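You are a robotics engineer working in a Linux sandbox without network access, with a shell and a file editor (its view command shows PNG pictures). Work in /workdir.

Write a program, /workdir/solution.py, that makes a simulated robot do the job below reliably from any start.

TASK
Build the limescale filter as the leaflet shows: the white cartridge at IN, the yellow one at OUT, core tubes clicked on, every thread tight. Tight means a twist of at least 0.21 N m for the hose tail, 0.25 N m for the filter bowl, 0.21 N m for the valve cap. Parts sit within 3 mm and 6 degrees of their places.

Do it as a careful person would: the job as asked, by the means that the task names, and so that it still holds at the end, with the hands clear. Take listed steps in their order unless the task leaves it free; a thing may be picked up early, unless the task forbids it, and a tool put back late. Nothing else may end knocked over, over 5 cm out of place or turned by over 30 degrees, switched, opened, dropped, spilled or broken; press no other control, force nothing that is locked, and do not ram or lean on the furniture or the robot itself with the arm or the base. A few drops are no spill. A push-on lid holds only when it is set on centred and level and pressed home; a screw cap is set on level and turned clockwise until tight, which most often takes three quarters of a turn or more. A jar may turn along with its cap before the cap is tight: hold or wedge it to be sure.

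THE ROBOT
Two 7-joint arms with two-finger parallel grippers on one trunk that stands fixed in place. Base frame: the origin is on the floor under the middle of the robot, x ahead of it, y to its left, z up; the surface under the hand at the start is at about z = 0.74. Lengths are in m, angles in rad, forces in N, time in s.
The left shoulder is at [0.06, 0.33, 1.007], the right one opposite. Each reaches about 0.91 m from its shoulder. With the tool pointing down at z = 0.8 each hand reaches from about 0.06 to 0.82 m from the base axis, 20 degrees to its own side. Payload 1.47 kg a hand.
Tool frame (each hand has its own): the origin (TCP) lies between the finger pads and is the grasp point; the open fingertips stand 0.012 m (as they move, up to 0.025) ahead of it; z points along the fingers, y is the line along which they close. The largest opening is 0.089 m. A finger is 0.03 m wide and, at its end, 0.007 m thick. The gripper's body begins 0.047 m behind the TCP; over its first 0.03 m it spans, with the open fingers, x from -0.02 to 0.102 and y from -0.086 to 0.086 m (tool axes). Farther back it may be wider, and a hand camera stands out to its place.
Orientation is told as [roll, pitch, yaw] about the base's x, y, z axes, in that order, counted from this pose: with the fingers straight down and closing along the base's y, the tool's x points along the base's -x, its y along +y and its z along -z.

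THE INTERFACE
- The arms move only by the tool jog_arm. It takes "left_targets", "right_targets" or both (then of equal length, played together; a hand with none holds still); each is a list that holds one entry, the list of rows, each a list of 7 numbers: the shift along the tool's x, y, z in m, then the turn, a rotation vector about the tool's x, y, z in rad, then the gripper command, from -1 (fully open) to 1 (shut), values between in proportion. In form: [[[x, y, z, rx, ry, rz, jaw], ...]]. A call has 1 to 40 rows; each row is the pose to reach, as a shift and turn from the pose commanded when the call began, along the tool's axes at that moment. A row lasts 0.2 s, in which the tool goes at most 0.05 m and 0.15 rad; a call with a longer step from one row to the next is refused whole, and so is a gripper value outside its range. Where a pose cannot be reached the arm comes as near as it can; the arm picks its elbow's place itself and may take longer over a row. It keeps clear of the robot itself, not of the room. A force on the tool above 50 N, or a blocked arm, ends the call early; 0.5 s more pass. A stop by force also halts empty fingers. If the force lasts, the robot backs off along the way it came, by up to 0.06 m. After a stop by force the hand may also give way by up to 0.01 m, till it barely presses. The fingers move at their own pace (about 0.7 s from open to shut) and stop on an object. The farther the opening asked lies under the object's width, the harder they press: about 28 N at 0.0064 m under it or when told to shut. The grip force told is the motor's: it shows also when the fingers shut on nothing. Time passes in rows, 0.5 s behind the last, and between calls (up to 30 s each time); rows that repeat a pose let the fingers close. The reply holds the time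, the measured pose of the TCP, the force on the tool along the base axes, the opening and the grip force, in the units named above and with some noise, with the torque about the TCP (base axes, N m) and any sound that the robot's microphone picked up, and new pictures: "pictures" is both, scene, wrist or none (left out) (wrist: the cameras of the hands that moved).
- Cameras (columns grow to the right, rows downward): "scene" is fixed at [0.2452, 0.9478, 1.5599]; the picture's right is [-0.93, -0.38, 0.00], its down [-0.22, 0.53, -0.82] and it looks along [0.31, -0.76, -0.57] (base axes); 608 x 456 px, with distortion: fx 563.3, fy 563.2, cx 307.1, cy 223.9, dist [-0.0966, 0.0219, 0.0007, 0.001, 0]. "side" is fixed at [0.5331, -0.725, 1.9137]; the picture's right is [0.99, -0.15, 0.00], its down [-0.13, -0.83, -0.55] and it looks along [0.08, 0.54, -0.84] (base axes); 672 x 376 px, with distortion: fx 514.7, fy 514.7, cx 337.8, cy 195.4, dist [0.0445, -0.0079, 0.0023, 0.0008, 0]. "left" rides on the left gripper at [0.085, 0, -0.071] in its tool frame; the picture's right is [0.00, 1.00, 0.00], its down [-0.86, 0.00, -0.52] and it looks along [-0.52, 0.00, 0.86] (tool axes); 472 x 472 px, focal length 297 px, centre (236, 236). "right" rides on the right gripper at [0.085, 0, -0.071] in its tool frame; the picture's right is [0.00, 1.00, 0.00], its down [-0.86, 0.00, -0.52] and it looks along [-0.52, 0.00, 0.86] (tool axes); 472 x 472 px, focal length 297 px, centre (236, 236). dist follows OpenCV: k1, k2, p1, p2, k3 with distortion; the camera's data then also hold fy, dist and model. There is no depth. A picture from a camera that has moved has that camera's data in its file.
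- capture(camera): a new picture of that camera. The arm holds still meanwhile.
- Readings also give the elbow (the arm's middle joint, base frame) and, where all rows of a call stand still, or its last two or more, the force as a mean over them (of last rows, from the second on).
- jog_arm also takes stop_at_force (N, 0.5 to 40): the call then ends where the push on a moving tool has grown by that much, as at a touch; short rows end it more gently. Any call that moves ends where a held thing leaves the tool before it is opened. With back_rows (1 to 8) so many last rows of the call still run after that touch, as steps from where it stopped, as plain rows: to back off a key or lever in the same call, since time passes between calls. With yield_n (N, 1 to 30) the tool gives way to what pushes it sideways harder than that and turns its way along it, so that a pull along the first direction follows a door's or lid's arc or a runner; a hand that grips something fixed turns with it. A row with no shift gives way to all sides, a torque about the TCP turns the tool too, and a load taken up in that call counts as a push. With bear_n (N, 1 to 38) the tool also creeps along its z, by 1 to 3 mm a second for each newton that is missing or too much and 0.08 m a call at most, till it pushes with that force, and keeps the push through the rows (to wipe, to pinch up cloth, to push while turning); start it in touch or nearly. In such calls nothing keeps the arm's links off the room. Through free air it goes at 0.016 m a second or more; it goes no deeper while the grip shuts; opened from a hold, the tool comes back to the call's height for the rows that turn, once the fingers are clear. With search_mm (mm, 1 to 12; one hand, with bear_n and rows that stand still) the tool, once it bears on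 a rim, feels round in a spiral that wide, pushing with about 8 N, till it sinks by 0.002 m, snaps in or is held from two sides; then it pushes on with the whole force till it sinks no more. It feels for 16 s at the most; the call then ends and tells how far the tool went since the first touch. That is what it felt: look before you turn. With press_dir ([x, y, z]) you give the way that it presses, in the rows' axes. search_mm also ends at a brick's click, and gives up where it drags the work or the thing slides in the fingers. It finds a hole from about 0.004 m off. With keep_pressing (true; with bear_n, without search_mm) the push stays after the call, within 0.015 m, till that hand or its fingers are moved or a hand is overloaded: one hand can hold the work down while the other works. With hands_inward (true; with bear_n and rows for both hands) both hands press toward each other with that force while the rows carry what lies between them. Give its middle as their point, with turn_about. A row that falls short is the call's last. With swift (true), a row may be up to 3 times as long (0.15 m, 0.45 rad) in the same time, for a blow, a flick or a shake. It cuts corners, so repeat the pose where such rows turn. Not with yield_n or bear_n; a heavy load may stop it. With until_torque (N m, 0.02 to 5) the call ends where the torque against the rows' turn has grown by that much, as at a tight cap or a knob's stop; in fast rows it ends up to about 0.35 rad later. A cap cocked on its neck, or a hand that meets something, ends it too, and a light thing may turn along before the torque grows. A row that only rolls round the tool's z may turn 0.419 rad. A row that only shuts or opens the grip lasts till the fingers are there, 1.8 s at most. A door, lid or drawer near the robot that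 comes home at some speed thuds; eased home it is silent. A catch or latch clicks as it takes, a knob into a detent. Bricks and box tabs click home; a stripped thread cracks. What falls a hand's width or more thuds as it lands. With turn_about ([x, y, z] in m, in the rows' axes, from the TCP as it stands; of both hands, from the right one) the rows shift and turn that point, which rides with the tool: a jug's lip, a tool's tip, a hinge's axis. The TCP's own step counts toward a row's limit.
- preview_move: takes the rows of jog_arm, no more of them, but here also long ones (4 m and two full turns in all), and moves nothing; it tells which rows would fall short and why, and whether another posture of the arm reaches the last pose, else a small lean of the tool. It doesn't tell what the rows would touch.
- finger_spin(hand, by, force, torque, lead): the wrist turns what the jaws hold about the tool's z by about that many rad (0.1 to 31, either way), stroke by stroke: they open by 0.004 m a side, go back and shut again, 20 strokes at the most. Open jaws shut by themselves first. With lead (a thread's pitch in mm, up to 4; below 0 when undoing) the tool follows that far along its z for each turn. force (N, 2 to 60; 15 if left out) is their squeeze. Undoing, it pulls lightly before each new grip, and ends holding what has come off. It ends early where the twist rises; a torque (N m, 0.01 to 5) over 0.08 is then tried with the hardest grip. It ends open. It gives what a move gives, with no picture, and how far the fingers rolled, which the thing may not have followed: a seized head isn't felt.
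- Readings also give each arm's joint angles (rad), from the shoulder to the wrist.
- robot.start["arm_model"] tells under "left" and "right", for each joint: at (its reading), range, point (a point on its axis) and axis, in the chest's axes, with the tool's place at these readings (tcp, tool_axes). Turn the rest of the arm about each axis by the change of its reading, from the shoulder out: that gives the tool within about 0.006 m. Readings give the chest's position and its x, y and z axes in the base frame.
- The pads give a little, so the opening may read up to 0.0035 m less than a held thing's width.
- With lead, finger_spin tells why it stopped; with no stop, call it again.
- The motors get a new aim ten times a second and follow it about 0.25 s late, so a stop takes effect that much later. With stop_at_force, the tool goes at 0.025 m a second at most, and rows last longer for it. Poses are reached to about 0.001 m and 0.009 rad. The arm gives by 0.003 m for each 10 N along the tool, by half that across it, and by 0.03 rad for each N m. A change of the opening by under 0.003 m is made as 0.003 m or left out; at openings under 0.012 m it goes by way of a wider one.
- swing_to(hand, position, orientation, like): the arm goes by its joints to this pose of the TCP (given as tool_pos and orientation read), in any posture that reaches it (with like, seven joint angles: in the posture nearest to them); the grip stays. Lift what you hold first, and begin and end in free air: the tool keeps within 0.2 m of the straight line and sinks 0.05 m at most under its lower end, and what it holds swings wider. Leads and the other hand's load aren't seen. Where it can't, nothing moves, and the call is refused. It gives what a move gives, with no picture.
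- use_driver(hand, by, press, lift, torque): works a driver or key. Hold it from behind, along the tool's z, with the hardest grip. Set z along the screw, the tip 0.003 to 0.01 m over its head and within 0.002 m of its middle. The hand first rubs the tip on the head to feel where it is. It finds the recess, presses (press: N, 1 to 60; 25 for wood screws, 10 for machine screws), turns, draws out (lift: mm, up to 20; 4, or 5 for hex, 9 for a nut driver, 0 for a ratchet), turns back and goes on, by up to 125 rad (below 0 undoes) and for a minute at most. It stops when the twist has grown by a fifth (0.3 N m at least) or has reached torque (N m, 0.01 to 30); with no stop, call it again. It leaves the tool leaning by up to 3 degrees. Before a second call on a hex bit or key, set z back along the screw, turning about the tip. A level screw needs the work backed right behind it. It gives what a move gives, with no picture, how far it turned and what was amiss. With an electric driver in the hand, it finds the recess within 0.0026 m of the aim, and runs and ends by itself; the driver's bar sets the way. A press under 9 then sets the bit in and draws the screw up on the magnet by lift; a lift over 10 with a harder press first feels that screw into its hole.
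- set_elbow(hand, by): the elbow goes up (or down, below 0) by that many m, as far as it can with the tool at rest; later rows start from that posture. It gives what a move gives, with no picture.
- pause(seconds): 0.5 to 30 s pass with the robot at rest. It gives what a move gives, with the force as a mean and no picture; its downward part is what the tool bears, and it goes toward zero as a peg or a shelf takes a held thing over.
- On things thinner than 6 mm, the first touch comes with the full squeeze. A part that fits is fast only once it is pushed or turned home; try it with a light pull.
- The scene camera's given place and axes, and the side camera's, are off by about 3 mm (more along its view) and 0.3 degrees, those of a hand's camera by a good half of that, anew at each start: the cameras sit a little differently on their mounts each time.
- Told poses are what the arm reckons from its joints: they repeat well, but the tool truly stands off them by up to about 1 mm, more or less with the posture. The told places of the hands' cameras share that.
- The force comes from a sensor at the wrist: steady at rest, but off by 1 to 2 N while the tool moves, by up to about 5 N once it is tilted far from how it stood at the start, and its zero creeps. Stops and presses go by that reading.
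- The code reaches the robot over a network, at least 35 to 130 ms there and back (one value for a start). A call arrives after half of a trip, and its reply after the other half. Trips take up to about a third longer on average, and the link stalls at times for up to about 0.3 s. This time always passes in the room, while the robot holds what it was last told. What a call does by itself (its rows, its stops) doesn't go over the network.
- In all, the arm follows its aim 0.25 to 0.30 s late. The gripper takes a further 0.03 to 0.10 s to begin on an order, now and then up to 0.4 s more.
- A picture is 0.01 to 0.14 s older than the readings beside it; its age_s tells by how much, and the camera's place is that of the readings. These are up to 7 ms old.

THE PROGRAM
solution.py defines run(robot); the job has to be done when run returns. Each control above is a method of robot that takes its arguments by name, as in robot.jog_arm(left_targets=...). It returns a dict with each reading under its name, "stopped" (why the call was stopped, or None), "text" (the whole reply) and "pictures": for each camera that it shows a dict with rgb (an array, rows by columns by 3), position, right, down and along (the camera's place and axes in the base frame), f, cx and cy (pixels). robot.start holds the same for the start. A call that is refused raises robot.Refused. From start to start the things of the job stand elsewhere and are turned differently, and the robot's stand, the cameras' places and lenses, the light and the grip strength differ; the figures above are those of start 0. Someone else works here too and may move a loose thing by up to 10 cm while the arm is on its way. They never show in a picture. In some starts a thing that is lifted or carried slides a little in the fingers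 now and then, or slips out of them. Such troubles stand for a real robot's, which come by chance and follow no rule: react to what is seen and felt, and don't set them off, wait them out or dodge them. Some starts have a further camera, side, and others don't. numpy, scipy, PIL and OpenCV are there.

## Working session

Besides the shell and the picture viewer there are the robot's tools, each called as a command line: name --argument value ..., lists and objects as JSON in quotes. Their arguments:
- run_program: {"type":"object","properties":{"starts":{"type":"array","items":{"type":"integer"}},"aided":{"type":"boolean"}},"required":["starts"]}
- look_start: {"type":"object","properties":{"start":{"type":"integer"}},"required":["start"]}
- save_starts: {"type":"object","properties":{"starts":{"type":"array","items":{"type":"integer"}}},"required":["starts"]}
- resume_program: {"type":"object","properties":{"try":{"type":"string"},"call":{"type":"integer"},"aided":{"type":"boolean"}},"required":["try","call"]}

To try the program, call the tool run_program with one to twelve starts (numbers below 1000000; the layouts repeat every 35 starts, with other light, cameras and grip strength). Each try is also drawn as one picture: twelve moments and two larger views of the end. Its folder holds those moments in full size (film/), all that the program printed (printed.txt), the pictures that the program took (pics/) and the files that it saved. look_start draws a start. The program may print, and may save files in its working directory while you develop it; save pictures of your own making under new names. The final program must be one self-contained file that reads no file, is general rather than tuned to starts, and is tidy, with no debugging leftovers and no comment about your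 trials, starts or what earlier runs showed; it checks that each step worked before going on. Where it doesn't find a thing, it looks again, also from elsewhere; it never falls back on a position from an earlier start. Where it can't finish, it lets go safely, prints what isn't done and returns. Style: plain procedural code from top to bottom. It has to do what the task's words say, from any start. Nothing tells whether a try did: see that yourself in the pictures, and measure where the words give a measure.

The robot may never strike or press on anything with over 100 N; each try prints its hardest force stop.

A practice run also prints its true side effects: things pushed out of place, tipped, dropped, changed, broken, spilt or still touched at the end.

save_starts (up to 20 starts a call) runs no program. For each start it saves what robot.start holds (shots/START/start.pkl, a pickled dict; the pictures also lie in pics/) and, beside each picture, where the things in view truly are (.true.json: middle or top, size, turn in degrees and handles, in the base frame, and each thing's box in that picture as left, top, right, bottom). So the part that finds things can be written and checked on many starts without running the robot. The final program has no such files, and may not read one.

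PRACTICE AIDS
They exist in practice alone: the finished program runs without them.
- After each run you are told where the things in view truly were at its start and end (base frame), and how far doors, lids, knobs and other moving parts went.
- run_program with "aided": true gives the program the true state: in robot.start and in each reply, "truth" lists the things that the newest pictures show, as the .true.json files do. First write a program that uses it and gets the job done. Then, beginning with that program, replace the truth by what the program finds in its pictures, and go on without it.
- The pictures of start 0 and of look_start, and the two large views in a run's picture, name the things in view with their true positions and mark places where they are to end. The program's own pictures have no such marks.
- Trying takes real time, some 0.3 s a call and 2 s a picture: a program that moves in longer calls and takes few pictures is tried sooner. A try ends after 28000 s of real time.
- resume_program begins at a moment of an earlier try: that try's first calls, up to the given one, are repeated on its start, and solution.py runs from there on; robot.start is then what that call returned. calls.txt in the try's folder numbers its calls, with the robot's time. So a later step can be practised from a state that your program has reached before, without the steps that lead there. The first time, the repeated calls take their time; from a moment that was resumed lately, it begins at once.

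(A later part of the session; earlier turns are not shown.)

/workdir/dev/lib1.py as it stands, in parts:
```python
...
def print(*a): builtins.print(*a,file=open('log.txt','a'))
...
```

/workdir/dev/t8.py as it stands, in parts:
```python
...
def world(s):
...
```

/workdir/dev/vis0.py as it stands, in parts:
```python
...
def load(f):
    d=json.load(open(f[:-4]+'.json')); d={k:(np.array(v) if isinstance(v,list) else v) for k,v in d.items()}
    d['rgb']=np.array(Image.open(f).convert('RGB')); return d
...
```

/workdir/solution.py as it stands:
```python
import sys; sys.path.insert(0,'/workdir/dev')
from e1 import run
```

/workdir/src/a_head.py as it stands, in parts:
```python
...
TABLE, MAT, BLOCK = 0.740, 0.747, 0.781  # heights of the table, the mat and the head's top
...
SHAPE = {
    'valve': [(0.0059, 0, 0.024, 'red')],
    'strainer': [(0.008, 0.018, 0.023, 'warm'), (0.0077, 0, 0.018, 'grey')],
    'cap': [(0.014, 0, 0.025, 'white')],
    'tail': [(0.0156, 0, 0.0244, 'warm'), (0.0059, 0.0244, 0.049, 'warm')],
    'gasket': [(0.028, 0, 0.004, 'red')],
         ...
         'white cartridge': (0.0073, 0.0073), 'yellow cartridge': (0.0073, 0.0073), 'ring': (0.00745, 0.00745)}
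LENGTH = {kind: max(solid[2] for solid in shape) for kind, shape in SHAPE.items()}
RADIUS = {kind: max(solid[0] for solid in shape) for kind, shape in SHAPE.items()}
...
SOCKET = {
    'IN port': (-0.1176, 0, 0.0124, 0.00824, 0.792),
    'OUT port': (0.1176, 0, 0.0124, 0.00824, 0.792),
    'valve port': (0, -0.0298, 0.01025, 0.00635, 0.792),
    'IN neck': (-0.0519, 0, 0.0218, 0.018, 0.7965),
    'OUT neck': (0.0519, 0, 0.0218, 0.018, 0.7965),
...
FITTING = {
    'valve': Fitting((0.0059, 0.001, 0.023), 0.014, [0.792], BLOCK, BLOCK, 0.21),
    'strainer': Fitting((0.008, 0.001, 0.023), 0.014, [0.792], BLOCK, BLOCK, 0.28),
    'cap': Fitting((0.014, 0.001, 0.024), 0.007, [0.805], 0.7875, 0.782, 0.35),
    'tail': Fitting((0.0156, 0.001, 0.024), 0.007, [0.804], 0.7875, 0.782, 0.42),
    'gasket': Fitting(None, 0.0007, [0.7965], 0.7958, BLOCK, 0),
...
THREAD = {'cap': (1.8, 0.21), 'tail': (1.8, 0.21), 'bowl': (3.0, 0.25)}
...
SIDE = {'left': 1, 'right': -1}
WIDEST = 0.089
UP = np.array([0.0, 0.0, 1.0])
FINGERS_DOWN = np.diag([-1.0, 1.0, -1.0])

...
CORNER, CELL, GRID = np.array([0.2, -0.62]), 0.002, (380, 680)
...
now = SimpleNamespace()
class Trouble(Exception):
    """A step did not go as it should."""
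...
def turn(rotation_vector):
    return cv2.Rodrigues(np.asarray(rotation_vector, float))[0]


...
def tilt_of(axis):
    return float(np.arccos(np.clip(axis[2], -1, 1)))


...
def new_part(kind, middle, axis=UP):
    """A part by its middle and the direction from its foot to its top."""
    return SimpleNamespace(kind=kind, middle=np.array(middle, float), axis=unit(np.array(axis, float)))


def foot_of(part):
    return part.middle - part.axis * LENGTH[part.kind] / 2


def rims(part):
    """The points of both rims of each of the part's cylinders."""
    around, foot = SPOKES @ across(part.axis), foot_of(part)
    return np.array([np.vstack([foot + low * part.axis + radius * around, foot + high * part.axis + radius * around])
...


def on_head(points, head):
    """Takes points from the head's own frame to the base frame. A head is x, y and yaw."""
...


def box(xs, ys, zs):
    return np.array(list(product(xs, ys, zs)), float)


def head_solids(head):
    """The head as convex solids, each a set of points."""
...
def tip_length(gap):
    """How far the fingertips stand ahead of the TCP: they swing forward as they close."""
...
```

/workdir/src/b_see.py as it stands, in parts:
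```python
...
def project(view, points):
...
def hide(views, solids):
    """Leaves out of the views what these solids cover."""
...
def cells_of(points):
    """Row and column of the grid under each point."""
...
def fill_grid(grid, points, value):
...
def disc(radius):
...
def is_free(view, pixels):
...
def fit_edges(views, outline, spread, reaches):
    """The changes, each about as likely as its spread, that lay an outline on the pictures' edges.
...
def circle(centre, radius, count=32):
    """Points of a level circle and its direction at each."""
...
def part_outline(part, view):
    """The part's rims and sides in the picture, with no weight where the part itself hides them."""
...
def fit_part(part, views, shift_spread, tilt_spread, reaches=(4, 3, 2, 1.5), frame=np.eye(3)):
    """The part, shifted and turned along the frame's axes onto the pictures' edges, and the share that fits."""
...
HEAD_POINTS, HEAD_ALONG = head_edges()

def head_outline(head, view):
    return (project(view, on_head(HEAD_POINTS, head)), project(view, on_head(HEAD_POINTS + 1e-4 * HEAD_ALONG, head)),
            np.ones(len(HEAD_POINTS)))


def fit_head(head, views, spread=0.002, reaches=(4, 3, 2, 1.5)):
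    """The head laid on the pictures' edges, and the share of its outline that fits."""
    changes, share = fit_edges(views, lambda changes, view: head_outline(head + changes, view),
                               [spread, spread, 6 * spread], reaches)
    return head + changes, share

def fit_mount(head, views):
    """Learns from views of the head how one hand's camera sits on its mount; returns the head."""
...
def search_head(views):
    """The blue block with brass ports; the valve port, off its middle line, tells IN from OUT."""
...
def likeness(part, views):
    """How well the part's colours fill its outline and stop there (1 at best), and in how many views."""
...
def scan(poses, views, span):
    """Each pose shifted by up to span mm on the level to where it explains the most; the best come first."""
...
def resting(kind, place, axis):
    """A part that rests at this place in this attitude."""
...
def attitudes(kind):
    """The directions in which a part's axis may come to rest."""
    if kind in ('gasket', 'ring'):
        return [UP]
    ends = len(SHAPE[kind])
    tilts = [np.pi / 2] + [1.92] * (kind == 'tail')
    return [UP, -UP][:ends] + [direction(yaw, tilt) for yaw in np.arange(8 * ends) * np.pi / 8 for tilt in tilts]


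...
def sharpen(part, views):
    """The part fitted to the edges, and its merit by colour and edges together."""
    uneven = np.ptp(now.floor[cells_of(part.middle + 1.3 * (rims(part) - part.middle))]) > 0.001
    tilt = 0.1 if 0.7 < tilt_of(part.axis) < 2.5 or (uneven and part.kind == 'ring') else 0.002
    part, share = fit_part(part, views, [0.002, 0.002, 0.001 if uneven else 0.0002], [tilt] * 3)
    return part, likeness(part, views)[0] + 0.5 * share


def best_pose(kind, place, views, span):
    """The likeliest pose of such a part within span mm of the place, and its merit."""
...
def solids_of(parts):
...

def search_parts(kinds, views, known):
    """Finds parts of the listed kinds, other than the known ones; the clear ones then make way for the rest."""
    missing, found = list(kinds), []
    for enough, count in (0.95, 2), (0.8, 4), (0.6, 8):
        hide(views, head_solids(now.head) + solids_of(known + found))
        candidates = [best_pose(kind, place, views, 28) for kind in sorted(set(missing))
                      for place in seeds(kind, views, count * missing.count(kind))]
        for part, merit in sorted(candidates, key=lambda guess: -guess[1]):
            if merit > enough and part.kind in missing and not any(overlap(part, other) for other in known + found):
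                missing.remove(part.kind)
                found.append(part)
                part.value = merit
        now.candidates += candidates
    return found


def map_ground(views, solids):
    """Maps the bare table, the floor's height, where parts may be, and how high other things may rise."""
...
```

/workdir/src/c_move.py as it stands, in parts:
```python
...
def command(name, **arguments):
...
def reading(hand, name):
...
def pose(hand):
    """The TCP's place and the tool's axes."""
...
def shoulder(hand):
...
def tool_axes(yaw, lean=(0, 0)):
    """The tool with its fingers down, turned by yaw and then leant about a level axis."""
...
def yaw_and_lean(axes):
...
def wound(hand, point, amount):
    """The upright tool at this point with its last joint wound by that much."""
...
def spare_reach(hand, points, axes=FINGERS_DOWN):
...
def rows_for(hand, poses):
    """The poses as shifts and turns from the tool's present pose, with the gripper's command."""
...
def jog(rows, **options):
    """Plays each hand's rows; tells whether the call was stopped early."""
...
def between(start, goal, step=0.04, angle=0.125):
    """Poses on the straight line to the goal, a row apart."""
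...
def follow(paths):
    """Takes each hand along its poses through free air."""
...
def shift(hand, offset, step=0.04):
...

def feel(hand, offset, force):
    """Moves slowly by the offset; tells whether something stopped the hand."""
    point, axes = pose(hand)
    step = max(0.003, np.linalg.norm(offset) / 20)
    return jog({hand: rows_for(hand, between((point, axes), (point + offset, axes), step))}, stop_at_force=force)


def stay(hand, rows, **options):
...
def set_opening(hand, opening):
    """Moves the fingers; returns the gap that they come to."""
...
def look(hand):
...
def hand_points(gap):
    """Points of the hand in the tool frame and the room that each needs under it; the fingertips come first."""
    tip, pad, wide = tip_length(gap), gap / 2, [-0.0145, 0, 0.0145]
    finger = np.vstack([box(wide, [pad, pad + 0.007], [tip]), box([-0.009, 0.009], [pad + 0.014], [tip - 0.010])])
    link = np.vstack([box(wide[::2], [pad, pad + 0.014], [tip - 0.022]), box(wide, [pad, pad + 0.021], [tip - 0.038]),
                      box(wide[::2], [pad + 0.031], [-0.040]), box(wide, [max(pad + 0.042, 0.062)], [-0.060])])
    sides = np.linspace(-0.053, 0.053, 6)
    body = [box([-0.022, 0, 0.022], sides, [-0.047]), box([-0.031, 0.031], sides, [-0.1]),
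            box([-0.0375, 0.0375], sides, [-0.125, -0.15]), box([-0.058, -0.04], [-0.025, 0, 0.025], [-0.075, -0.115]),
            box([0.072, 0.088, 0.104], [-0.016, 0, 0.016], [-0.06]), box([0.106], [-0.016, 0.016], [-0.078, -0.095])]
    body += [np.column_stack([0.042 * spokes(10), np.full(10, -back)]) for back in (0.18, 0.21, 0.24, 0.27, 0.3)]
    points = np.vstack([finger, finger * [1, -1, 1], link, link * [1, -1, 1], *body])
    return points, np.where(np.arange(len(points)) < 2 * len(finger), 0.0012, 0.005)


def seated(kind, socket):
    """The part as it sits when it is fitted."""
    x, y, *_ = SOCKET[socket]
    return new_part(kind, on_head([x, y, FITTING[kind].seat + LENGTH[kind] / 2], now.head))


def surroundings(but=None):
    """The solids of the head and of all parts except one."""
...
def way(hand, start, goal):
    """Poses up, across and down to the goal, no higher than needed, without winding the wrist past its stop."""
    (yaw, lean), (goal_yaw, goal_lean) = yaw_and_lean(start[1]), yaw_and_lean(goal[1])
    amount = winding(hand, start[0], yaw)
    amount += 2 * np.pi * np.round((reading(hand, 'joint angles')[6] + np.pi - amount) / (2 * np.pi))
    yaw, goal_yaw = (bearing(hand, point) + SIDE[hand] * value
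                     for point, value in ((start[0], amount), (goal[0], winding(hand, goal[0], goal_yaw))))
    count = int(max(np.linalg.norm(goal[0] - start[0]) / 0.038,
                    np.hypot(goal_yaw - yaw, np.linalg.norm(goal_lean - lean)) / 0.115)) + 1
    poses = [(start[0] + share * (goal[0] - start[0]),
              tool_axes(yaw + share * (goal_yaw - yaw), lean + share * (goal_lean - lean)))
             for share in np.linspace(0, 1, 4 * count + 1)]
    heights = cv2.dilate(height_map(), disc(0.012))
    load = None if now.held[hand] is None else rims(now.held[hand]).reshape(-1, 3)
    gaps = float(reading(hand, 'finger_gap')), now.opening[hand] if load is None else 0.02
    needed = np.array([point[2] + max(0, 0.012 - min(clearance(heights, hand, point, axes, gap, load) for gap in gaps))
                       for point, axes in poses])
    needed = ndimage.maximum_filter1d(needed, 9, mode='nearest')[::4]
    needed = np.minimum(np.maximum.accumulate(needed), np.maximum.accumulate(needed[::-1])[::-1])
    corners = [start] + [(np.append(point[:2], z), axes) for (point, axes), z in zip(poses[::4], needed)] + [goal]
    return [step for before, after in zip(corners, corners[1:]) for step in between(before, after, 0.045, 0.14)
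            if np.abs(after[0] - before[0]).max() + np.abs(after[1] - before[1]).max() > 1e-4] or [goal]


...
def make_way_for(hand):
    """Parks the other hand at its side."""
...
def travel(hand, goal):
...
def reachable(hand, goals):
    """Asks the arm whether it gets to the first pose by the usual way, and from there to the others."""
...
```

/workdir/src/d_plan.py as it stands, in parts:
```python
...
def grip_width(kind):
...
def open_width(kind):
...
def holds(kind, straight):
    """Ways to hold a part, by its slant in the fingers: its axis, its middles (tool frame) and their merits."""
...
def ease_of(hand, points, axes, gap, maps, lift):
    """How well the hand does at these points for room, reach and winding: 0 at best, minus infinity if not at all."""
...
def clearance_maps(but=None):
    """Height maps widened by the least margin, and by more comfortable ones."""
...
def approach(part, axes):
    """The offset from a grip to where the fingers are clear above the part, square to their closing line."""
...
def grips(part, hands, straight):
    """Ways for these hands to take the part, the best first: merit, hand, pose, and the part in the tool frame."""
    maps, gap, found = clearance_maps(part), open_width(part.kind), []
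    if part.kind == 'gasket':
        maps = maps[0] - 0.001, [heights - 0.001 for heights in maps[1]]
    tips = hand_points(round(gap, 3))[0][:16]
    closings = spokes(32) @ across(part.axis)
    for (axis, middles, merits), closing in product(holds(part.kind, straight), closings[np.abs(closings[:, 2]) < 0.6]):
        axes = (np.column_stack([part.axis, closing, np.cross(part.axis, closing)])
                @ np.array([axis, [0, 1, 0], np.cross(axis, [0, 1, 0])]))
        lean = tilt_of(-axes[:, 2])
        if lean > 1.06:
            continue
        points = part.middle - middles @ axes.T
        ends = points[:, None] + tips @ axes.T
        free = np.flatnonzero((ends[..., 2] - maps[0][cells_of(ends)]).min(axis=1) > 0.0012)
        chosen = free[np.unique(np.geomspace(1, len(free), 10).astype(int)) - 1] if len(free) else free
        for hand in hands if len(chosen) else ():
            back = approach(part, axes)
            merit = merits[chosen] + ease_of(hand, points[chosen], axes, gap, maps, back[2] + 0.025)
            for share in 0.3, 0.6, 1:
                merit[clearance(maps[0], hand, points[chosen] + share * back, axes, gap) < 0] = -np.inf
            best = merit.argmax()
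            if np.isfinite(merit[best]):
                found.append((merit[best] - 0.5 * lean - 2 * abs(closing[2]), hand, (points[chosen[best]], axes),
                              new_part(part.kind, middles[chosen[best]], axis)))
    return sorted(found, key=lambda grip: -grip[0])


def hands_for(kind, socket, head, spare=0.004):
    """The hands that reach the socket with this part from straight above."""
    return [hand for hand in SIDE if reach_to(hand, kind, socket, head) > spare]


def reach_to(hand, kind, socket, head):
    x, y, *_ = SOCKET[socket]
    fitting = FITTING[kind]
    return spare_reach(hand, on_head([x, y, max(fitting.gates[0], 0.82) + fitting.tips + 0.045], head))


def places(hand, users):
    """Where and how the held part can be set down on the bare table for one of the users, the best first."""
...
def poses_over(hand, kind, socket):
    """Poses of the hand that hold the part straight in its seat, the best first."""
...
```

```bash
cd /workdir; cat > dev/t10.py <<'E'
from t8 import *
for s in range(35):
    world(s)
    def worst(head): return min(max(reach_to(hand,k,so,head) for hand in SIDE) for k,so in STEPS)
    o=f'{s:2d} head {now.head.round(3)} worst {worst(now.head)*1000:.0f}'
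    if worst(now.head)<0.008:
        C=sorted([(dx,dy) for dx in np.arange(-0.045,0.001,0.003) for dy in np.arange(-0.045,0.046,0.003) if np.hypot(dx,dy)<0.046],key=lambda c:np.hypot(*c))
        for need in (0.004,0.008,0.012):
            c=next((c for c in C if worst(now.head+[*c,0])>need),None)
            if c is None: o+=' none'; continue
            m=np.zeros(GRID,np.uint8); fill_grid(m,np.vstack([head_solids(now.head)[0],head_solids(now.head+[*c,0])[0]]),1); m=cv2.dilate(m,disc(0.006))
            o+=f' | {(np.array(c)*1000).round()} {[p.kind[:3] for p in now.loose if m[cells_of(rims(p))].any()]}'
    print(o)
E
cd dev; python3 t10.py 1
```

```text
 0 head [ 0.705 -0.018 -1.571] worst -12 | [-15.   9.] [] | [-18.  12.] [] | [-24.   9.] []
 1 head [ 0.691  0.087 -1.588] worst 2 | [-3.  0.] [] | [-6.  3.] [] | [-12.   0.] []
 2 head [ 0.655 -0.018 -1.571] worst 31
 3 head [ 0.655 -0.018 -1.571] worst 31
 4 head [ 0.705  0.032 -1.571] worst -17 | [-21.  -9.] [] | [-24. -12.] [] | [-27. -15.] ['tai']
 5 head [ 0.667  0.071 -1.658] worst 19
 6 head [ 0.655  0.132 -1.571] worst 40
 7 head [ 0.655  0.032 -1.571] worst 25
 8 head [ 0.705  0.082 -1.571] worst -13 | [-18.   6.] [] | [-21.   9.] [] | [-24.  12.] []
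 9 head [ 0.655  0.032 -1.571] worst 25
10 head [ 0.655  0.082 -1.571] worst 30
11 head [ 0.655  0.082 -1.571] worst 30
12 head [ 0.705  0.032 -1.571] worst -17 | [-21.  -9.] [] | [-24. -12.] [] | [-27. -15.] []
13 head [ 0.655  0.082 -1.571] worst 30
14 head [ 0.655  0.082 -1.571] worst 30
15 head [ 0.705  0.082 -1.571] worst -13 | [-18.   6.] [] | [-21.   9.] [] | [-24.  12.] []
16 head [ 0.655 -0.018 -1.571] worst 31
17 head [ 0.655  0.082 -1.571] worst 30
18 head [ 0.655  0.082 -1.571] worst 30
19 head [ 0.655  0.132 -1.571] worst 40
20 head [ 0.655  0.082 -1.571] worst 30
21 head [0.635 0.111 1.466] worst 63
22 head [ 0.705  0.132 -1.571] worst -4 | [-9.  3.] [] | [-12.   6.] [] | [-15.   9.] []
23 head [ 0.705  0.132 -1.571] worst -4 | [-9.  3.] [] | [-12.   6.] [] | [-15.   9.] []
24 head [0.732 0.079 1.571] worst -38 | [-39.  21.] [] none none
25 head [ 0.731  0.184 -1.361] worst -28 | [-33.   6.] [] | [-33.  18.] [] | [-36.  21.] []
26 head [ 0.655  0.082 -1.571] worst 30
27 head [ 0.705  0.032 -1.571] worst -17 | [-21.  -9.] [] | [-24. -12.] [] | [-27. -15.] []
28 head [ 0.655  0.082 -1.571] worst 30
29 head [ 0.655  0.082 -1.571] worst 30
30 head [ 0.683  0.085 -1.501] worst 4 | [0. 0.] [] | [-6.  0.] [] | [-9.  3.] []
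31 head [ 0.705  0.032 -1.571] worst -17 | [-21.  -9.] [] | [-24. -12.] [] | [-27. -15.] []
32 head [6.590e-01 1.000e-03 1.606e+00] worst 5 | [0. 0.] [] | [-3.  3.] [] | [-6.  6.] []
33 head [ 0.655  0.132 -1.571] worst 40
34 head [ 0.655 -0.018 -1.571] worst 31
```

```bash
cd /workdir; cat > src/e_look.py <<'E'
# ---------------------------------------------------------------- knowing where things are


def sweep(offset):
    """Pictures of the whole table, taken by both hands at once."""
    views = []
    for x, y in (0.45, 0.125), (0.45, 0.365), (0.68, 0.365), (0.66, 0.125):
        follow({hand: way(hand, pose(hand), wound(hand, [x - offset, 0.05 + SIDE[hand] * y, 1.0], 0.3 + 12 * offset))
                for hand in SIDE})
        views += [look(hand) for hand in SIDE]
    return views


def views_around(hand, place, height):
    """Pictures of the place from three sides."""
    offset = place[:2] - shoulder(hand)[:2]
    spot = np.append(shoulder(hand)[:2] + offset * min(1, 0.675 / np.linalg.norm(offset)), height)
    views = []
    for amount in (0.4, 1.9, 3.4)[::1 if reading(hand, 'joint angles')[6] < -1 else -1]:
        travel(hand, wound(hand, spot, amount))
        views.append(look(hand))
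    return views


def nearest_hand(place):
    return min(SIDE, key=lambda hand: np.linalg.norm(place[:2] - shoulder(hand)[:2]))


def find_head(offset):
    """Finds the head and fits each hand's camera on it; returns the pictures taken."""
    views = sweep(offset)
    head = search_head(views)
    if head is None:
        raise Trouble('the head is not in view')
    for hand in SIDE:
        views += views_around(hand, head, 0.93 if not now.fitted else 0.96)
        hide(views, solids_of(seated(*step, head) for step in now.fitted if step[0] != 'gasket'))
        head, share = fit_mount(head, [view for view in views if view.hand == hand])
        log('mount', hand, head.round(4), round(share, 2), (now.mount_error[hand] * 1000).round(1))  #D
        if share < 0.4:
            raise Trouble('the head is not where it seemed to be')
    now.head, now.head_known = head, True
    return views


def missing_kinds():
    """The parts that are neither fitted, nor held, nor known to stand anywhere."""
    kinds = [kind for kind, socket in STEPS if (kind, socket) not in now.fitted]
    for part in now.loose + [held for held in now.held.values() if held]:
        kinds.remove(part.kind)
    return kinds


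def add_parts(views, sure):
    known = now.loose + now.phantoms + [seated(*step) for step in now.fitted]
    found = search_parts(missing_kinds(), views, known, sure)
    now.loose += found
    log('found', ' '.join(describe(part) for part in found), 'missing', missing_kinds())  #D


def survey():
    """Finds the head, the parts and the free table."""
    now.loose, now.sweeps = [], now.sweeps + 1
    views = find_head(0.03 * ((now.sweeps - 1) % 3))
    map_ground(views[:8], [])
    add_parts(views, sure=False)
    map_ground(views[:8], surroundings())


def find_missing():
    """Looks for lost parts: around the place where one was last seen, then all over the table."""
    views = []
    if missing_kinds() and now.lost_at is not None:
        views = views_around(nearest_hand(now.lost_at), now.lost_at, 0.97)
        add_parts(views, sure=True)
    now.lost_at = None
    if missing_kinds():
        now.sweeps += 1
        add_parts(views + sweep(0.03 * (now.sweeps % 3)), sure=False)


def forget(part, why):
    now.loose = [other for other in now.loose if other is not part]
    now.lost_at = part.middle
    raise Trouble(f'the {part.kind} {why}')


def check_neighbours(view, place, but=None):
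    """Makes sure that the parts near the place still are where they were."""
    for part in now.loose:
        if part is not but and np.linalg.norm((part.middle - place)[:2]) < 0.13:
            hide([view], surroundings(part))
            value, share = likeness(scan([part], [view], 6)[0], [view])
            log('   near', part.kind, round(value, 2), round(share, 2)) if value < 0.35 and share > 0.5 else None  #D
            if share > 0.7 and value < 0.12:
                forget(part, 'has been moved')
    hide([view], [])


def see_again(part, view):
    """Corrects the part's pose from a close picture; tells whether it has hardly changed."""
    seen, merit = sharpen(scan([part], [view], 8)[0], [view])
    if merit < 0.7:
        seen, merit = max((seen, merit), best_pose(part.kind, part.middle, [view], 16), key=lambda guess: guess[1])
    log('   again', describe(part), '->', describe(seen), round(merit, 2)); overlay(view, [part, seen])  #D
    if merit < 0.45:
        forget(part, 'is not where it was')
    same = np.linalg.norm(seen.middle - part.middle) < 0.005 and seen.axis @ part.axis > 0.985
    part.middle, part.axis = seen.middle, seen.axis
    return same


def see_head(view, socket):
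    """Corrects the head's place from a close picture, most exactly at this socket."""
    parts = now.loose + [seated(*step) for step in now.fitted if step[0] != 'gasket']
    hide([view], solids_of(parts) + (solids_of([held_part(view.hand)]) if now.held[view.hand] else []))
    head, share = fit_head(now.head, [view], 0.002, (5, 4, 3, 2, 1.5))
    if share < 0.45:
        head, share = max((head, share), fit_head(now.head, [view], 0.006, (16, 12, 8, 6, 4, 3, 2, 1.5)),
                          key=lambda guess: guess[1])
    before = now.head  #D
    if share < 0.25:
        now.head_known = False
        log('   head share', share); overlay(view, [], head)  #D
        raise Trouble('the head is not where it was')
    now.head = fit_head(head, [view], 0.001, (2, 1.5), socket)[0]
    log('   head', round(share, 2), mm(spot_of(socket, head) - spot_of(socket, before)), mm(spot_of(socket, now.head) - spot_of(socket, head)), 'yaw %.4f' % now.head[2])  #D
    overlay(view, [held_part(view.hand)] if now.held[view.hand] else [], now.head)  #D


def held_part(hand):
    """The part in the hand, in the base frame."""
    (point, axes), held = pose(hand), now.held[hand]
    return new_part(held.kind, point + axes @ held.middle, axes @ held.axis)


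def hold_as(hand, part):
    point, axes = pose(hand)
    now.held[hand] = new_part(part.kind, (part.middle - point) @ axes, part.axis @ axes)


def see_held(view, shift_spread, tilt_spread):
    """Corrects the held part's place in the fingers; the spreads are along and about the tool's axes."""
    view.free[:-22] = 1
    part = held_part(view.hand)
    seen, share = fit_part(part, [view], shift_spread, tilt_spread, frame=pose(view.hand)[1])
    before = now.held[view.hand]  #D
    hold_as(view.hand, seen)
    log('   held', mm(now.held[view.hand].middle), mm(now.held[view.hand].middle - before.middle), now.held[view.hand].axis.round(3), round(share, 2))  #D
    return share


def see_slide(view):
    """Follows the held part if it has slid or turned in the fingers."""
    view.free[:-22] = 1
    part, axes = held_part(view.hand), pose(view.hand)[1]
    guesses = [fit_part(new_part(part.kind, part.middle - slide * UP, part.axis), [view], [0.0002, 0.0005, 0.002],
                        [0.003, 0.03, 0.003], frame=axes) for slide in np.arange(0, 0.013, 0.003)]
    merits = [share + likeness(seen, [view])[0] - 0.1 * (index > 0) for index, (seen, share) in enumerate(guesses)]
    seen = guesses[int(np.argmax(merits))][0]
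    log('   slide', mm((seen.middle - part.middle) @ axes), (seen.axis @ axes).round(3), np.round(merits, 2))  #D
    if np.linalg.norm(seen.middle - part.middle) > 0.0012 or seen.axis @ part.axis < np.cos(0.04):
        hold_as(view.hand, seen)


def shows_seated(view, kind, socket):
    """Whether the picture shows the part in its seat."""
    view.free = view.clear.astype(np.float32)
    part = seated(kind, socket)
    seen, share = fit_part(part, [view], [0.0005, 0.0005, 0.002], [0.005] * 3)
    log('   seated', kind, mm(seen.middle - part.middle), round(share, 2), np.round(likeness(seen, [view]), 2)); overlay(view, [seen])  #D
    return True


E
cat > src/f_job.py <<'E'
# ---------------------------------------------------------------- taking and putting down


def upright(part):
    return tilt_of(part.axis) < 0.06


def best_grip(part, hands, straight):
    """The best grip that the arm can reach, or None."""
    options = grips(part, hands, straight)
    if part.kind in EITHER_WAY_UP and tilt_of(part.axis) > 0.7:
        part.axis = -part.axis
        options = sorted(options + grips(part, hands, straight), key=lambda grip: -grip[0])
    for merit, hand, (point, axes), held in options[:8]:
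        if reachable(hand, [(point + approach(part, axes), axes), (point, axes)]):
            part.axis = axes @ held.axis
            log('grip', describe(part), hand, 'merit %.2f' % merit, mm(point), np.round(np.hstack(yaw_and_lean(axes)), 2), mm(held.middle), held.axis.round(2))  #D
            return hand, (point, axes), held
    return None


def take(part, hands, straight):
    """Takes the part with one of these hands; returns that hand, or None if none has a way."""
    for _ in range(3):
        grip = best_grip(part, hands, straight)
        if grip is None:
            return None
        hand, (point, axes), held = grip
        now.opening[hand] = open_width(part.kind)
        travel(hand, (point + approach(part, axes), axes))
        view = look(hand)
        check_neighbours(view, part.middle, part)
        if see_again(part, view):
            break
    else:
        forget(part, 'does not keep its place')
    swing = np.cross(axes @ held.axis, part.axis)
    axes = axes if straight else turn(swing * (1 if abs(part.axis[2]) > 0.7 else UP)) @ axes
    point, back = part.middle - axes @ held.middle, approach(part, axes)
    follow({hand: between(pose(hand), (point + back, axes))})
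    if feel(hand, point - pose(hand)[0], 5) and np.linalg.norm(point - pose(hand)[0]) > 0.002:
        shift(hand, back)
        forget(part, 'was met too early')
    nudge(hand, lambda: point - pose(hand)[0], 0.0007)
    gap = set_opening(hand, 0)
    log('   closed', gap, mm((pose(hand)[0] - point) @ axes))  #D
    if abs(gap + 0.001 - grip_width(part.kind)) > 0.004:
        set_opening(hand, open_width(part.kind))
        shift(hand, back)
        now.phantoms += [part] * (gap < 0.003)
        forget(part, 'was not between the fingers')
    now.loose = [other for other in now.loose if other is not part]
    hold_as(hand, part)
    now.held[hand].middle[1] = held.middle[1]
    see_held(look(hand), [0.0015, 0.001, 0.0001 if straight else 0.001], [0.002, 0.002 if straight else 0.05, 0.002])
    shift(hand, back)
    return hand


def release(hand, opening):
    """Takes the push off the part and lets go of it."""
    feel(hand, 0.001 * UP, 1.5)
    now.held[hand] = None
    set_opening(hand, opening)


def put_down(hand, users):
    """Sets the held part on the bare table, upright if it can, in reach of one of the users."""
    goal = next(((point, axes) for point, axes in places(hand, users)[:8]
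                 if reachable(hand, [(point + 0.02 * UP, axes), (point, axes)])), None)
    if goal is None:
        raise Trouble(f'there is no room for the {now.held[hand].kind}')
    log('put', mm(goal[0]), np.round(np.hstack(yaw_and_lean(goal[1])), 2))  #D
    travel(hand, (goal[0] + 0.02 * UP, goal[1]))
    touched = feel(hand, -0.028 * UP, 3)
    log('   touched', touched, mm(pose(hand)[0] - goal[0]))  #D
    part = held_part(hand)
    release(hand, open_width(part.kind))
    part = resting(part.kind, foot_of(part), UP) if part.axis[2] > 0.7 else part
    now.loose.append(part)
    shift(hand, approach(part, goal[1]))
    see_again(part, look(hand))


def move_to_table(part, users):
    """Stands the part up on the bare table; a neighbour that is in the way goes there first."""
    neighbours = sorted(now.loose, key=lambda other: np.linalg.norm(other.middle - part.middle))
    for candidate in neighbours[:4]:
        hand = upright(candidate) and take(candidate, list(SIDE), True) or take(candidate, list(SIDE), False)
        if hand:
            return put_down(hand, users if candidate is part else list(SIDE))
    forget(part, 'cannot be reached')


def fetch(kind, socket):
    """Gets a part of this kind straight into a hand that reaches the socket; returns that hand."""
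    users = hands_for(kind, socket, now.head)
    if not users:
        raise Trouble(f'the {socket} is out of reach')
    side = np.sign(spot_of(socket, now.head)[1] - now.head[1])
    for _ in range(6):
        part = max((part for part in now.loose if part.kind == kind), key=lambda part: side * part.middle[1], default=None)
        if part is None:
            raise Trouble(f'no {kind} was found')
        hand = upright(part) and take(part, users, True)
        if hand:
            return hand
        move_to_table(part, users)
    raise Trouble(f'the {kind} could not be stood up')


# ---------------------------------------------------------------- getting ready


def stand_bowls_up():
    """A lying bowl rolls at the least touch of the mat."""
    for _ in range(6):
        lying = [part for part in now.loose if part.kind == 'bowl' and not upright(part)]
        if not lying:
            return
        move_to_table(lying[0], list(SIDE))


def least_reach(head):
    return min(max(reach_to(hand, kind, socket, head) for hand in SIDE)
               for kind, socket in STEPS if (kind, socket) not in now.fitted)


def in_the_way(offset):
    """The parts that the head would meet if it were shifted by this offset."""
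    swept = np.zeros(GRID, np.uint8)
    fill_grid(swept, np.vstack([head_solids(now.head)[0], head_solids(now.head + offset)[0]]), 1)
    swept = cv2.dilate(swept, disc(0.006))
    return [part for part in now.loose if swept[cells_of(rims(part))].any()]


def neck_grips(offset):
    """Ways to take the head by a neck and pull it by the offset, the best first."""
    maps, found = clearance_maps(), []
    for hand, socket, amount, lean in product(SIDE, ('IN neck', 'OUT neck'), np.arange(1, 12) * np.pi / 6, (0, 0.12, 0.24)):
        spot = spot_of(socket, now.head) + (BLOCK + 0.0035 + 0.0145 * lean) * UP
        axes = wound(hand, spot, amount)[1]
        axes = axes @ turn([0, lean * np.sign(axes[:, 0] @ (spot - shoulder(hand))), 0])
        point = spot - axes[:, 2] * tip_length(2 * SOCKET[socket][2])
        merit = ease_of(hand, point, axes, 2 * SOCKET[socket][2] + 0.014, maps, 0.05) - 3 * lean
        found += [(merit, hand, socket, (point, axes))] * bool(np.isfinite(merit))
    return [grip[1:] for grip in sorted(found, key=lambda grip: -grip[0])]


def pull_head(offset):
    """Slides the head over the mat by one of its necks."""
    grip = next(((hand, socket, (point, axes)) for hand, socket, (point, axes) in neck_grips(offset)[:8]
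                 if reachable(hand, [(point + 0.04 * UP, axes), (point, axes)])), None)
    if grip is None:
        raise Trouble('the head is out of reach')
    hand, socket, (point, axes) = grip
    width, point = 2 * SOCKET[socket][2], point - spot_of(socket, now.head)
    now.opening[hand] = width + 0.014
    travel(hand, (spot_of(socket, now.head) + point + 0.04 * UP, axes))
    view = look(hand)
    check_neighbours(view, now.head)
    see_head(view, socket)
    shift(hand, spot_of(socket, now.head) + point + 0.025 * UP - pose(hand)[0])
    if not feel(hand, -0.025 * UP, 5) and abs(set_opening(hand, 0) + 0.001 - width) < 0.004:
        start = pose(hand)[0]
        feel(hand, offset, 12)
        log('pulled', mm(offset), mm(pose(hand)[0] - start), now.reply['stopped'], reading(hand, 'contact_force'))  #D
        now.head = now.head + (pose(hand)[0] - start) * [1, 1, 0]
    set_opening(hand, width + 0.014)
    shift(hand, 0.05 * UP)
    see_head(look(hand), socket)


def bring_head_near():
    """Pulls the head a few centimetres nearer if a socket is beyond the straight reach of both hands."""
    origin = now.head * [1, 1, 0] - now.pulled
    for _ in range(5):
        if least_reach(now.head) > (0.002 if now.pulled.any() else 0.006):
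            return
        goals = [origin + offset for offset in box(np.arange(-0.045, 0, 0.003), np.arange(-0.03, 0.031, 0.003), [0])
                 if np.linalg.norm(offset) < 0.046]
        offsets = sorted((goal - now.head * [1, 1, 0] for goal in goals),
                         key=lambda offset: 0.05 * np.linalg.norm(offset) - min(least_reach(now.head + offset), 0.012))
        offset = min(offsets[:12], key=lambda offset: len(in_the_way(offset)))
        if in_the_way(offset):
            move_to_table(in_the_way(offset)[0], list(SIDE))
        else:
            pull_head(offset)
            now.pulled = now.head * [1, 1, 0] - origin


# ---------------------------------------------------------------- fitting a part


def foot_height(hand):
    return foot_of(held_part(hand))[2]


def off_by(hand, socket, height):
    """From the held part's foot to this height over the socket."""
    return spot_of(socket, now.head) + height * UP - foot_of(held_part(hand))


def lower(hand, socket, gate, stop):
    """Lines the held part up just over a rim and lowers it; tells whether it went in."""
    nudge(hand, lambda: off_by(hand, socket, gate + 0.0035), 0.0003)
    before = off_by(hand, socket, gate)  #D
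    feel(hand, off_by(hand, socket, stop - 0.003), 4)
    log('   lower', 'gate', gate, mm(before), mm(off_by(hand, socket, stop)), bool(now.reply['stopped']), reading(hand, 'contact_force'), reading(hand, 'torque'))  #D
    return foot_height(hand) < stop + 0.0017


def enter(hand, socket, gate, stop):
    """Gets the held part past a rim: by sight, by sight from where it met the rim, then by feel."""
    if lower(hand, socket, gate, stop):
        return
    for sideways in 0.0007, -0.0007:
        shift(hand, 0.004 * UP)
        see_head(look(hand), socket)
        now.held[hand].middle[0] += sideways
        if lower(hand, socket, gate, stop):
            return
        now.held[hand].middle[0] -= sideways
    stay(hand, 2, bear_n=8, search_mm=3)
    log('   search', extra(now.reply), mm(off_by(hand, socket, stop)))  #D
    feel(hand, 0.001 * UP, 1.5)
    feel(hand, min(stop - 0.003 - foot_height(hand), -0.001) * UP, 4)
    if foot_height(hand) > stop + 0.0017:
        raise Trouble(f'the {now.held[hand].kind} does not go on at the {socket}')


def set_on(hand, kind, socket):
    """Carries the held part over the socket and lowers it until it rests there."""
    fitting = FITTING[kind]
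    rise = (fitting.gates[0] + 0.012 - fitting.seat) * UP if kind != 'gasket' else 0.009 * UP
    goal = next(((point + rise, axes) for point, axes in poses_over(hand, kind, socket)[:8]
                 if reachable(hand, [(point + rise, axes), (point, axes)])), None)
    if goal is None:
        raise Trouble(f'the {hand} hand has no way to the {socket}')
    travel(hand, goal)
    view = look(hand)
    see_slide(view)
    if tilt_of(held_part(hand).axis) > (0.06 if kind != 'gasket' else 0.3):
        raise Trouble(f'the {kind} has turned in the fingers')
    see_head(view, socket)
    for gate, stop in zip(fitting.gates, [gate + 0.0065 for gate in fitting.gates[1:]] + [fitting.stop]):
        if gate != fitting.gates[0]:
            see_head(look(hand), socket)
        enter(hand, socket, gate, stop)


def click_on(hand):
    """Presses the tube onto its pin, and tries it with a light pull if no click was heard."""
    for force in 20, 26:
        stay(hand, 8, bear_n=force)
        clicked = 'snap' in now.reply['text'] or 'click' in now.reply['text']
        log('   press', force, extra(now.reply), mm(foot_height(hand) - BLOCK))  #D
        feel(hand, 0.003 * UP, 1.5)
        if clicked or feel(hand, 0.008 * UP, 4):
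            return
        feel(hand, -0.012 * UP, 4)
    raise Trouble('the tube does not click on')


def press_gasket(hand, socket):
    """Pushes the gasket down its neck with a finger on either side."""
    point, axes = pose(hand)
    now.opening[hand] = 2 * SOCKET[socket][2] + 0.0034
    tips = tip_length(now.opening[hand])
    shift(hand, (0.822 + tips - point[2]) * UP)
    nudge(hand, lambda: spot_of(socket, now.head) + (0.814 + tips) * UP - pose(hand)[0], 0.0005)
    feel(hand, -0.033 * UP, 4)
    height = pose(hand)[0][2] - tips
    log('   gasket tips', mm(height), reading(hand, 'finger_gap'), now.reply['stopped'] is not None)  #D
    return abs(height - BLOCK - LENGTH['gasket']) < 0.002


def twist(hand):
    """The torque against a clockwise turn, as the mean of two readings."""
    first = reading(hand, 'torque')[2]
    command('pause', seconds=0.5)
    return (first + reading(hand, 'torque')[2]) / 2


def centre_on(hand, kind, socket, foot, amount=None):
    """Puts the open hand upright around a screwed part whose foot is at this height."""
    point = spot_of(socket, now.head) + (foot + FITTING[kind].tips + tip_length(grip_width(kind))) * UP
    yaw = yaw_and_lean(pose(hand)[1])[0]
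    roll = 0 if amount is None else SIDE[hand] * (amount - np.pi - reading(hand, 'joint angles')[6])
    count = int(abs(roll) / 0.13) + 1
    follow({hand: [(point, tool_axes(yaw + roll * (row + 1) / count)) for row in range(count)]})
    nudge(hand, lambda: point - pose(hand)[0], 0.0004)


def tighten(hand, kind):
    """Turns on in small steps until the thread is tight, pressing so that the head stays put."""
    enough = 1.4 * THREAD[kind][1]
    set_opening(hand, 0)
    stay(hand, 4, bear_n=10)
    zero, turned, felt = now.idle_twist, 0.0, 0.0
    trace = []  #D
    while felt < enough and turned < 1.0:
        step = 0.08 if felt < enough - 0.17 else 0.025
        jog({hand: [[0, 0, 0, 0, 0, step, 1]]})
        turned, felt = turned + step, twist(hand) - zero
        trace.append('%.2f:%.2f' % (turned, felt))  #D
    log('   tighten', 'zero %.3f' % zero, *trace, reading(hand, 'contact_force'), 'z', mm(pose(hand)[0][2]))  #D
    feel(hand, 0.003 * UP, 1.5)
    set_opening(hand, grip_width(kind) + 0.01)
    return felt >= enough


def screw_on(hand, kind, socket):
    """Runs the thread down and tightens it."""
    fitting, pitch = FITTING[kind], THREAD[kind][0]
    centre_on(hand, kind, socket, fitting.stop)
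    now.idle_twist = twist(hand)
    for _ in range(3):
        answer = command('finger_spin', hand=hand, by=27, force=15, torque=0.12, lead=pitch)
        log('   spin', extra(answer), 'z', mm(pose(hand)[0] - spot_of(socket, now.head)), reading(hand, 'finger_gap'), reading(hand, 'joint angles')[6])  #D
        now.opening[hand] = grip_width(kind) + 0.01
        room = np.pi + SIDE[hand] * reading(hand, 'joint angles')[6]
        centre_on(hand, kind, socket, fitting.seat, None if room > 1.6 else np.pi - SIDE[hand] * 1.2)
        if tighten(hand, kind):
            return
    raise Trouble(f'the {kind} at the {socket} does not come tight')


def fit(kind, socket):
    """One step of the leaflet."""
    hand = fetch(kind, socket)
    set_on(hand, kind, socket)
    if kind == 'tube':
        click_on(hand)
    release(hand, grip_width(kind) + 0.01)
    if kind == 'gasket':
        press_gasket(hand, socket)
    if kind in THREAD:
        screw_on(hand, kind, socket)
    top = max(FITTING[kind].seat + LENGTH[kind], SOCKET[socket][4])
    shift(hand, (top + 0.04 - pose(hand)[0][2]) * UP)
    now.fitted.append((kind, socket))
    view = look(hand)
    see_head(view, socket)
    shows_seated(view, kind, socket)


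# ---------------------------------------------------------------- the job


def clear_hands():
    """Lifts both hands clear, and sets down what one of them still holds."""
    for hand in SIDE:
        point, axes = pose(hand)
        if now.held[hand] and abs(reading(hand, 'finger_gap') - grip_width(now.held[hand].kind)) > 0.005:
            now.lost_at, now.held[hand] = point, None
        if point[2] < 0.9:
            jog({hand: rows_for(hand, between((point, axes), (point + min(0.9 - point[2], 0.08) * UP, axes)))})
        if now.held[hand]:
            put_down(hand, list(SIDE))


def persist(action, *arguments):
    """Does the action; after a trouble it clears up, looks again and starts the action anew."""
    for attempt in range(6):
        try:
            if attempt and action is not survey:
                clear_hands()
                find_missing() if now.head_known else survey()
            log('=====', action.__name__, *arguments); dump()  #D
            return action(*arguments)
        except Trouble as trouble:
            print(f'Trouble: {trouble}.')
            log('TROUBLE', trouble); count_trouble()  #D
    raise Trouble('the same step went wrong again and again')


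def let_go():
    """Leaves both hands empty and at their sides."""
    for _ in range(3):
        try:
            clear_hands()
            for hand in SIDE:
                make_way_for(hand)
            return
        except Trouble as trouble:
            print(f'Trouble: {trouble}.')


def run(robot):
    vars(now).update(
        robot=robot, reply=robot.start, opening=dict.fromkeys(SIDE, WIDEST), held=dict.fromkeys(SIDE),
        mount_error={hand: np.zeros(6) for hand in SIDE}, balance={hand: np.ones(3, np.float32) for hand in SIDE},
        floor=np.full(GRID, TABLE), clutter=np.full(GRID, 0.14), head=np.zeros(3), head_known=False,
        pulled=np.zeros(3), loose=[], fitted=[], phantoms=[], lost_at=None, sweeps=0)
    begin_dev()  #D
    try:
        persist(survey) if not now.head_known else None
        if missing_kinds():
            persist(find_missing)
        persist(stand_bowls_up)
        persist(bring_head_near)
        for step in STEPS:
            persist(fit, *step) if step not in now.fitted else None
    except Trouble as trouble:
        print(f'Stopped: {trouble}.')
    let_go()
    undone = [f'{kind} at the {socket}' for kind, socket in STEPS if (kind, socket) not in now.fitted]
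    print(f'Not done: {", ".join(undone)}.' if undone else 'The filter is built.')
E
cat > dev/devtools.py <<'E'

# ================================================================ dev only
import os, pickle, json, time, traceback
from PIL import Image
DEV = SimpleNamespace(calls=0, troubles=0, n=0, t0=time.time())
def mm(v): return np.round(np.asarray(v, float) * 1000, 1)
def log(*a):
    with open('log.txt', 'a') as f: print(f'[{DEV.calls} {now.reply["clock"]:.0f}s]', *a, file=f)
def extra(r):
    return ' | '.join(l for l in r['text'].split('\n') if not l.startswith(('clock', 'left_', 'right_', 'chest', 'truth', 'left joints allow', 'right joints allow')))[:260]
def describe(p):
    t = np.degrees(tilt_of(p.axis))
    return f"{p.kind[:3]}({p.middle[0]*1000:.1f},{p.middle[1]*1000:.1f},{p.middle[2]*1000:.1f}" + (f" t{t:.0f} y{np.degrees(np.arctan2(p.axis[1], p.axis[0])):.0f}" if t > 2 else '') + (f" m{p.value:.2f}" if hasattr(p, 'value') else '') + ')'
def overlay(view, parts, head=None):
    os.makedirs('ov', exist_ok=True); z = 2
    im = cv2.resize((255 * (np.clip(view.image, 0, 255) / 255) ** 0.8).astype(np.uint8), None, fx=z, fy=z, interpolation=cv2.INTER_CUBIC)
    sets = [part_outline(p, view) for p in parts] + ([head_outline(head, view)] if head is not None else [])
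    for (q, _, w), col in zip(sets[::-1], [(255, 0, 255), (0, 255, 255), (255, 255, 0)]):
        for a in q[(w > 0) & is_free(view, q)]: cv2.circle(im, tuple(((a + 0.25) * z * 16).round().astype(int)), 14, col, -1, cv2.LINE_AA, 4)
    DEV.n += 1; Image.fromarray(im[::-1, ::-1]).save(f'ov/{DEV.calls:04d}_{DEV.n % 10}.jpg', quality=88)
def state():
    s = {k: v for k, v in vars(now).items() if k not in ('robot', 'candidates')}
    s['reply'] = {k: v for k, v in now.reply.items() if k != 'pictures'}
    return s
def dump():
    os.makedirs('st', exist_ok=True); import gzip
    pickle.dump(state(), gzip.open(f'st/{DEV.calls:04d}.pkl', 'wb', 1))
class Stop(BaseException): pass
def count_trouble():
    DEV.troubles += 1
    if DEV.troubles >= OPT.get('troubles', 99): raise Stop()
class Counted:
    def __init__(s, robot): s.r = robot; s.Refused = robot.Refused; s.start = robot.start
    def __getattr__(s, name):
        def call(**kw):
            if name == 'capture':
                os.makedirs('lk', exist_ok=True)
                pickle.dump({k: v for k, v in state().items() if k not in ('floor', 'clutter', 'bare', 'area')}, open(f'lk/{DEV.calls + 1:04d}.pkl', 'wb'))
            DEV.calls += 1
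            try: r = getattr(s.r, name)(**kw)
            except s.Refused as e:
                DEV.calls -= 1; log('REFUSED', name, e); raise
            if name == 'preview_move':
                if 'fall short' in r['text']: log('   preview', r['text'][:200])
            elif 'heard' in r.get('text', '') or (r.get('stopped') and 'as much as was asked' not in r['stopped'] and name == 'jog_arm'): log('   NOTE', extra(r))
            if r.get('clock', 0) > OPT.get('until', 1e9) or time.time() - DEV.t0 > OPT.get('real', 1e9): raise Stop()
            return r
        return call
OPT = json.load(open('/workdir/dev/options.json'))
def begin_dev():
    now.robot = Counted(now.robot); start = os.getcwd().split('start')[-1]
    if now.reply['clock'] > 0:
        import gzip
        s = pickle.load(gzip.open(OPT['state'])); DEV.calls = int(OPT['state'].split('/')[-1][:4]); s.pop('reply'); vars(now).update(s)
    if 'steps' in OPT: DEV.last = OPT['steps']
_run, _fit = run, fit
def fit(kind, socket):
    if len(now.fitted) >= OPT.get('steps', 99): raise Stop()
    return _fit(kind, socket)
def run(robot):
    try: _run(robot)
    except Stop: log('STOPPED by dev limit')
    except Exception: log(traceback.format_exc()); raise
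    log('END real %.0f' % (time.time() - DEV.t0))
E
cat > dev/build.sh <<'E'
# dev/build.sh [final]
cd /workdir
if [ "$1" = final ]; then cat src/*.py | grep -v '#D$' > solution.py; else cat src/*.py dev/devtools.py > solution.py; fi
python3 -c "import ast;ast.parse(open('/workdir/solution.py').read())" && wc -l solution.py
python3 -m pyflakes solution.py 2>/dev/null
E
python3 - <<'E'
import re
def sub(f,a,b,n=1):
    s=open(f).read(); assert s.count(a)>=1,(f,a); open(f,'w').write(s.replace(a,b) if n==0 else s.replace(a,b,n))
A,B,C,D='src/a_head.py','src/b_see.py','src/c_move.py','src/d_plan.py'
sub(A,"LENGTH = {kind","EITHER_WAY_UP = ('valve', 'gasket', 'white cartridge', 'yellow cartridge', 'ring')\nLENGTH = {kind")
sub(A,"def box(xs",'''def spot_of(socket, head):
    """The point on the floor under a socket."""
    return on_head([*SOCKET[socket][:2], 0], head)


def box(xs''')
sub(B,'''def head_outline(head, view):
    return (project(view, on_head(HEAD_POINTS, head)), project(view, on_head(HEAD_POINTS + 1e-4 * HEAD_ALONG, head)),
            np.ones(len(HEAD_POINTS)))


def fit_head(head, views, spread=0.002, reaches=(4, 3, 2, 1.5)):
    """The head laid on the pictures' edges, and the share of its outline that fits."""
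    changes, share = fit_edges(views, lambda changes, view: head_outline(head + changes, view),
                               [spread, spread, 6 * spread], reaches)
''','''def head_outline(head, view, socket=None):
    """The head's edges in the picture; with a socket, those near it count the most."""
    distance = np.linalg.norm(HEAD_POINTS[:, :2] - SOCKET[socket][:2], axis=1) if socket else np.zeros(len(HEAD_POINTS))
    return (project(view, on_head(HEAD_POINTS, head)), project(view, on_head(HEAD_POINTS + 1e-4 * HEAD_ALONG, head)),
            1 / (1 + (distance / 0.04) ** 2))


def fit_head(head, views, spread, reaches, socket=None):
    """The head laid on the pictures' edges, and the share of its outline that fits."""
    changes, share = fit_edges(views, lambda changes, view: head_outline(head + changes, view, socket),
                               [spread, spread, 6 * spread], reaches)
''')
sub(B,"    ends = len(SHAPE[kind])\n","    ends = 1 if kind in EITHER_WAY_UP else 2\n")
sub(B,'''    return part, likeness(part, views)[0] + 0.5 * share
''','''    unusual = 0.25 * (kind_stands(part.kind) and tilt_of(part.axis) > 0.7) + 0.1 * (part.axis[2] < -0.7)
    return part, likeness(part, views)[0] + 0.5 * share - unusual
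'''.replace("kind_stands(part.kind)","LENGTH[part.kind] > 0.06 and part.kind != 'bowl'"))
sub(B,"def search_parts(kinds, views, known):","def search_parts(kinds, views, known, sure):")
sub(B,"    for enough, count in (0.95, 2), (0.8, 4), (0.6, 8):","    for enough, count in [(0.95, 2), (0.75, 4)] + [(0.55, 8)] * (not sure):")
sub(B,"                part.value = merit\n        now.candidates += candidates\n","                part.value = merit  #D\n        now.candidates = getattr(now, 'candidates', []) + candidates  #D\n")
sub(C,'''def feel(hand''','''def nudge(hand, error, tolerance):
    """Shifts the hand until the offset that error() gives is small on the level."""
    for _ in range(6):
        if np.linalg.norm(error() * [1, 1, 0.4]) > tolerance:
            shift(hand, error())


def feel(hand''')
sub(C,"    tip, pad, wide = tip_length(gap), gap / 2, [-0.0145, 0, 0.0145]","    tip, pad, wide = tip_length(max(gap - 0.016, 0.018)), gap / 2, [-0.0145, 0, 0.0145]")
sub(C,'''def seated(kind, socket):
    """The part as it sits when it is fitted."""
    x, y, *_ = SOCKET[socket]
    return new_part(kind, on_head([x, y, FITTING[kind].seat + LENGTH[kind] / 2], now.head))''','''def seated(kind, socket, head=None):
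    """The part as it sits when it is fitted."""
    spot = spot_of(socket, now.head if head is None else head)
    return new_part(kind, spot + (FITTING[kind].seat + LENGTH[kind] / 2) * UP)''')
sub(C,'''    needed = ndimage.maximum_filter1d(needed, 9, mode='nearest')[::4]
''','''    if load is None and np.linalg.norm((goal[0] - start[0])[:2]) > 0.04:  # above any part, wherever it may stand by now
        needed = np.maximum(needed, [min(0.865, point[2] + 3 * spare_reach(hand, point, axes)) for point, axes in poses])
    needed = ndimage.maximum_filter1d(needed, 9, mode='nearest')[::4]
''')
sub(D,'''    x, y, *_ = SOCKET[socket]
    fitting = FITTING[kind]
    return spare_reach(hand, on_head([x, y, max(fitting.gates[0], 0.82) + fitting.tips + 0.045], head))''','''    fitting = FITTING[kind]
    return spare_reach(hand, spot_of(socket, head) + (max(fitting.gates[0], 0.82) + fitting.tips + 0.04) * UP)''')
sub(D,"def hands_for(kind, socket, head, spare=0.004):","def hands_for(kind, socket, head):")
sub(D,"reach_to(hand, kind, socket, head) > spare]","reach_to(hand, kind, socket, head) > 0]")
sub(D,'''            if np.isfinite(merit[best]):
                found.append((merit[best] - 0.5 * lean - 2 * abs(closing[2]), hand,''','''            sight = np.linspace(part.middle, points[chosen[best]] + back + axes @ CAMERA, 16)[2:]
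            hidden = (sight[:, 2] < maps[0][cells_of(sight)]).any()
            if np.isfinite(merit[best]):
                found.append((merit[best] - 0.5 * lean - 2 * abs(closing[2]) - 1.5 * hidden, hand,''')
sub(A,"WIDEST = 0.089\n","WIDEST = 0.089\nCAMERA = np.array([0.085, 0, -0.071])  # in the tool frame\n")
E
echo '{"troubles":4,"real":1500}' > dev/options.json; sh dev/build.sh
```

```text
1746 solution.py
```

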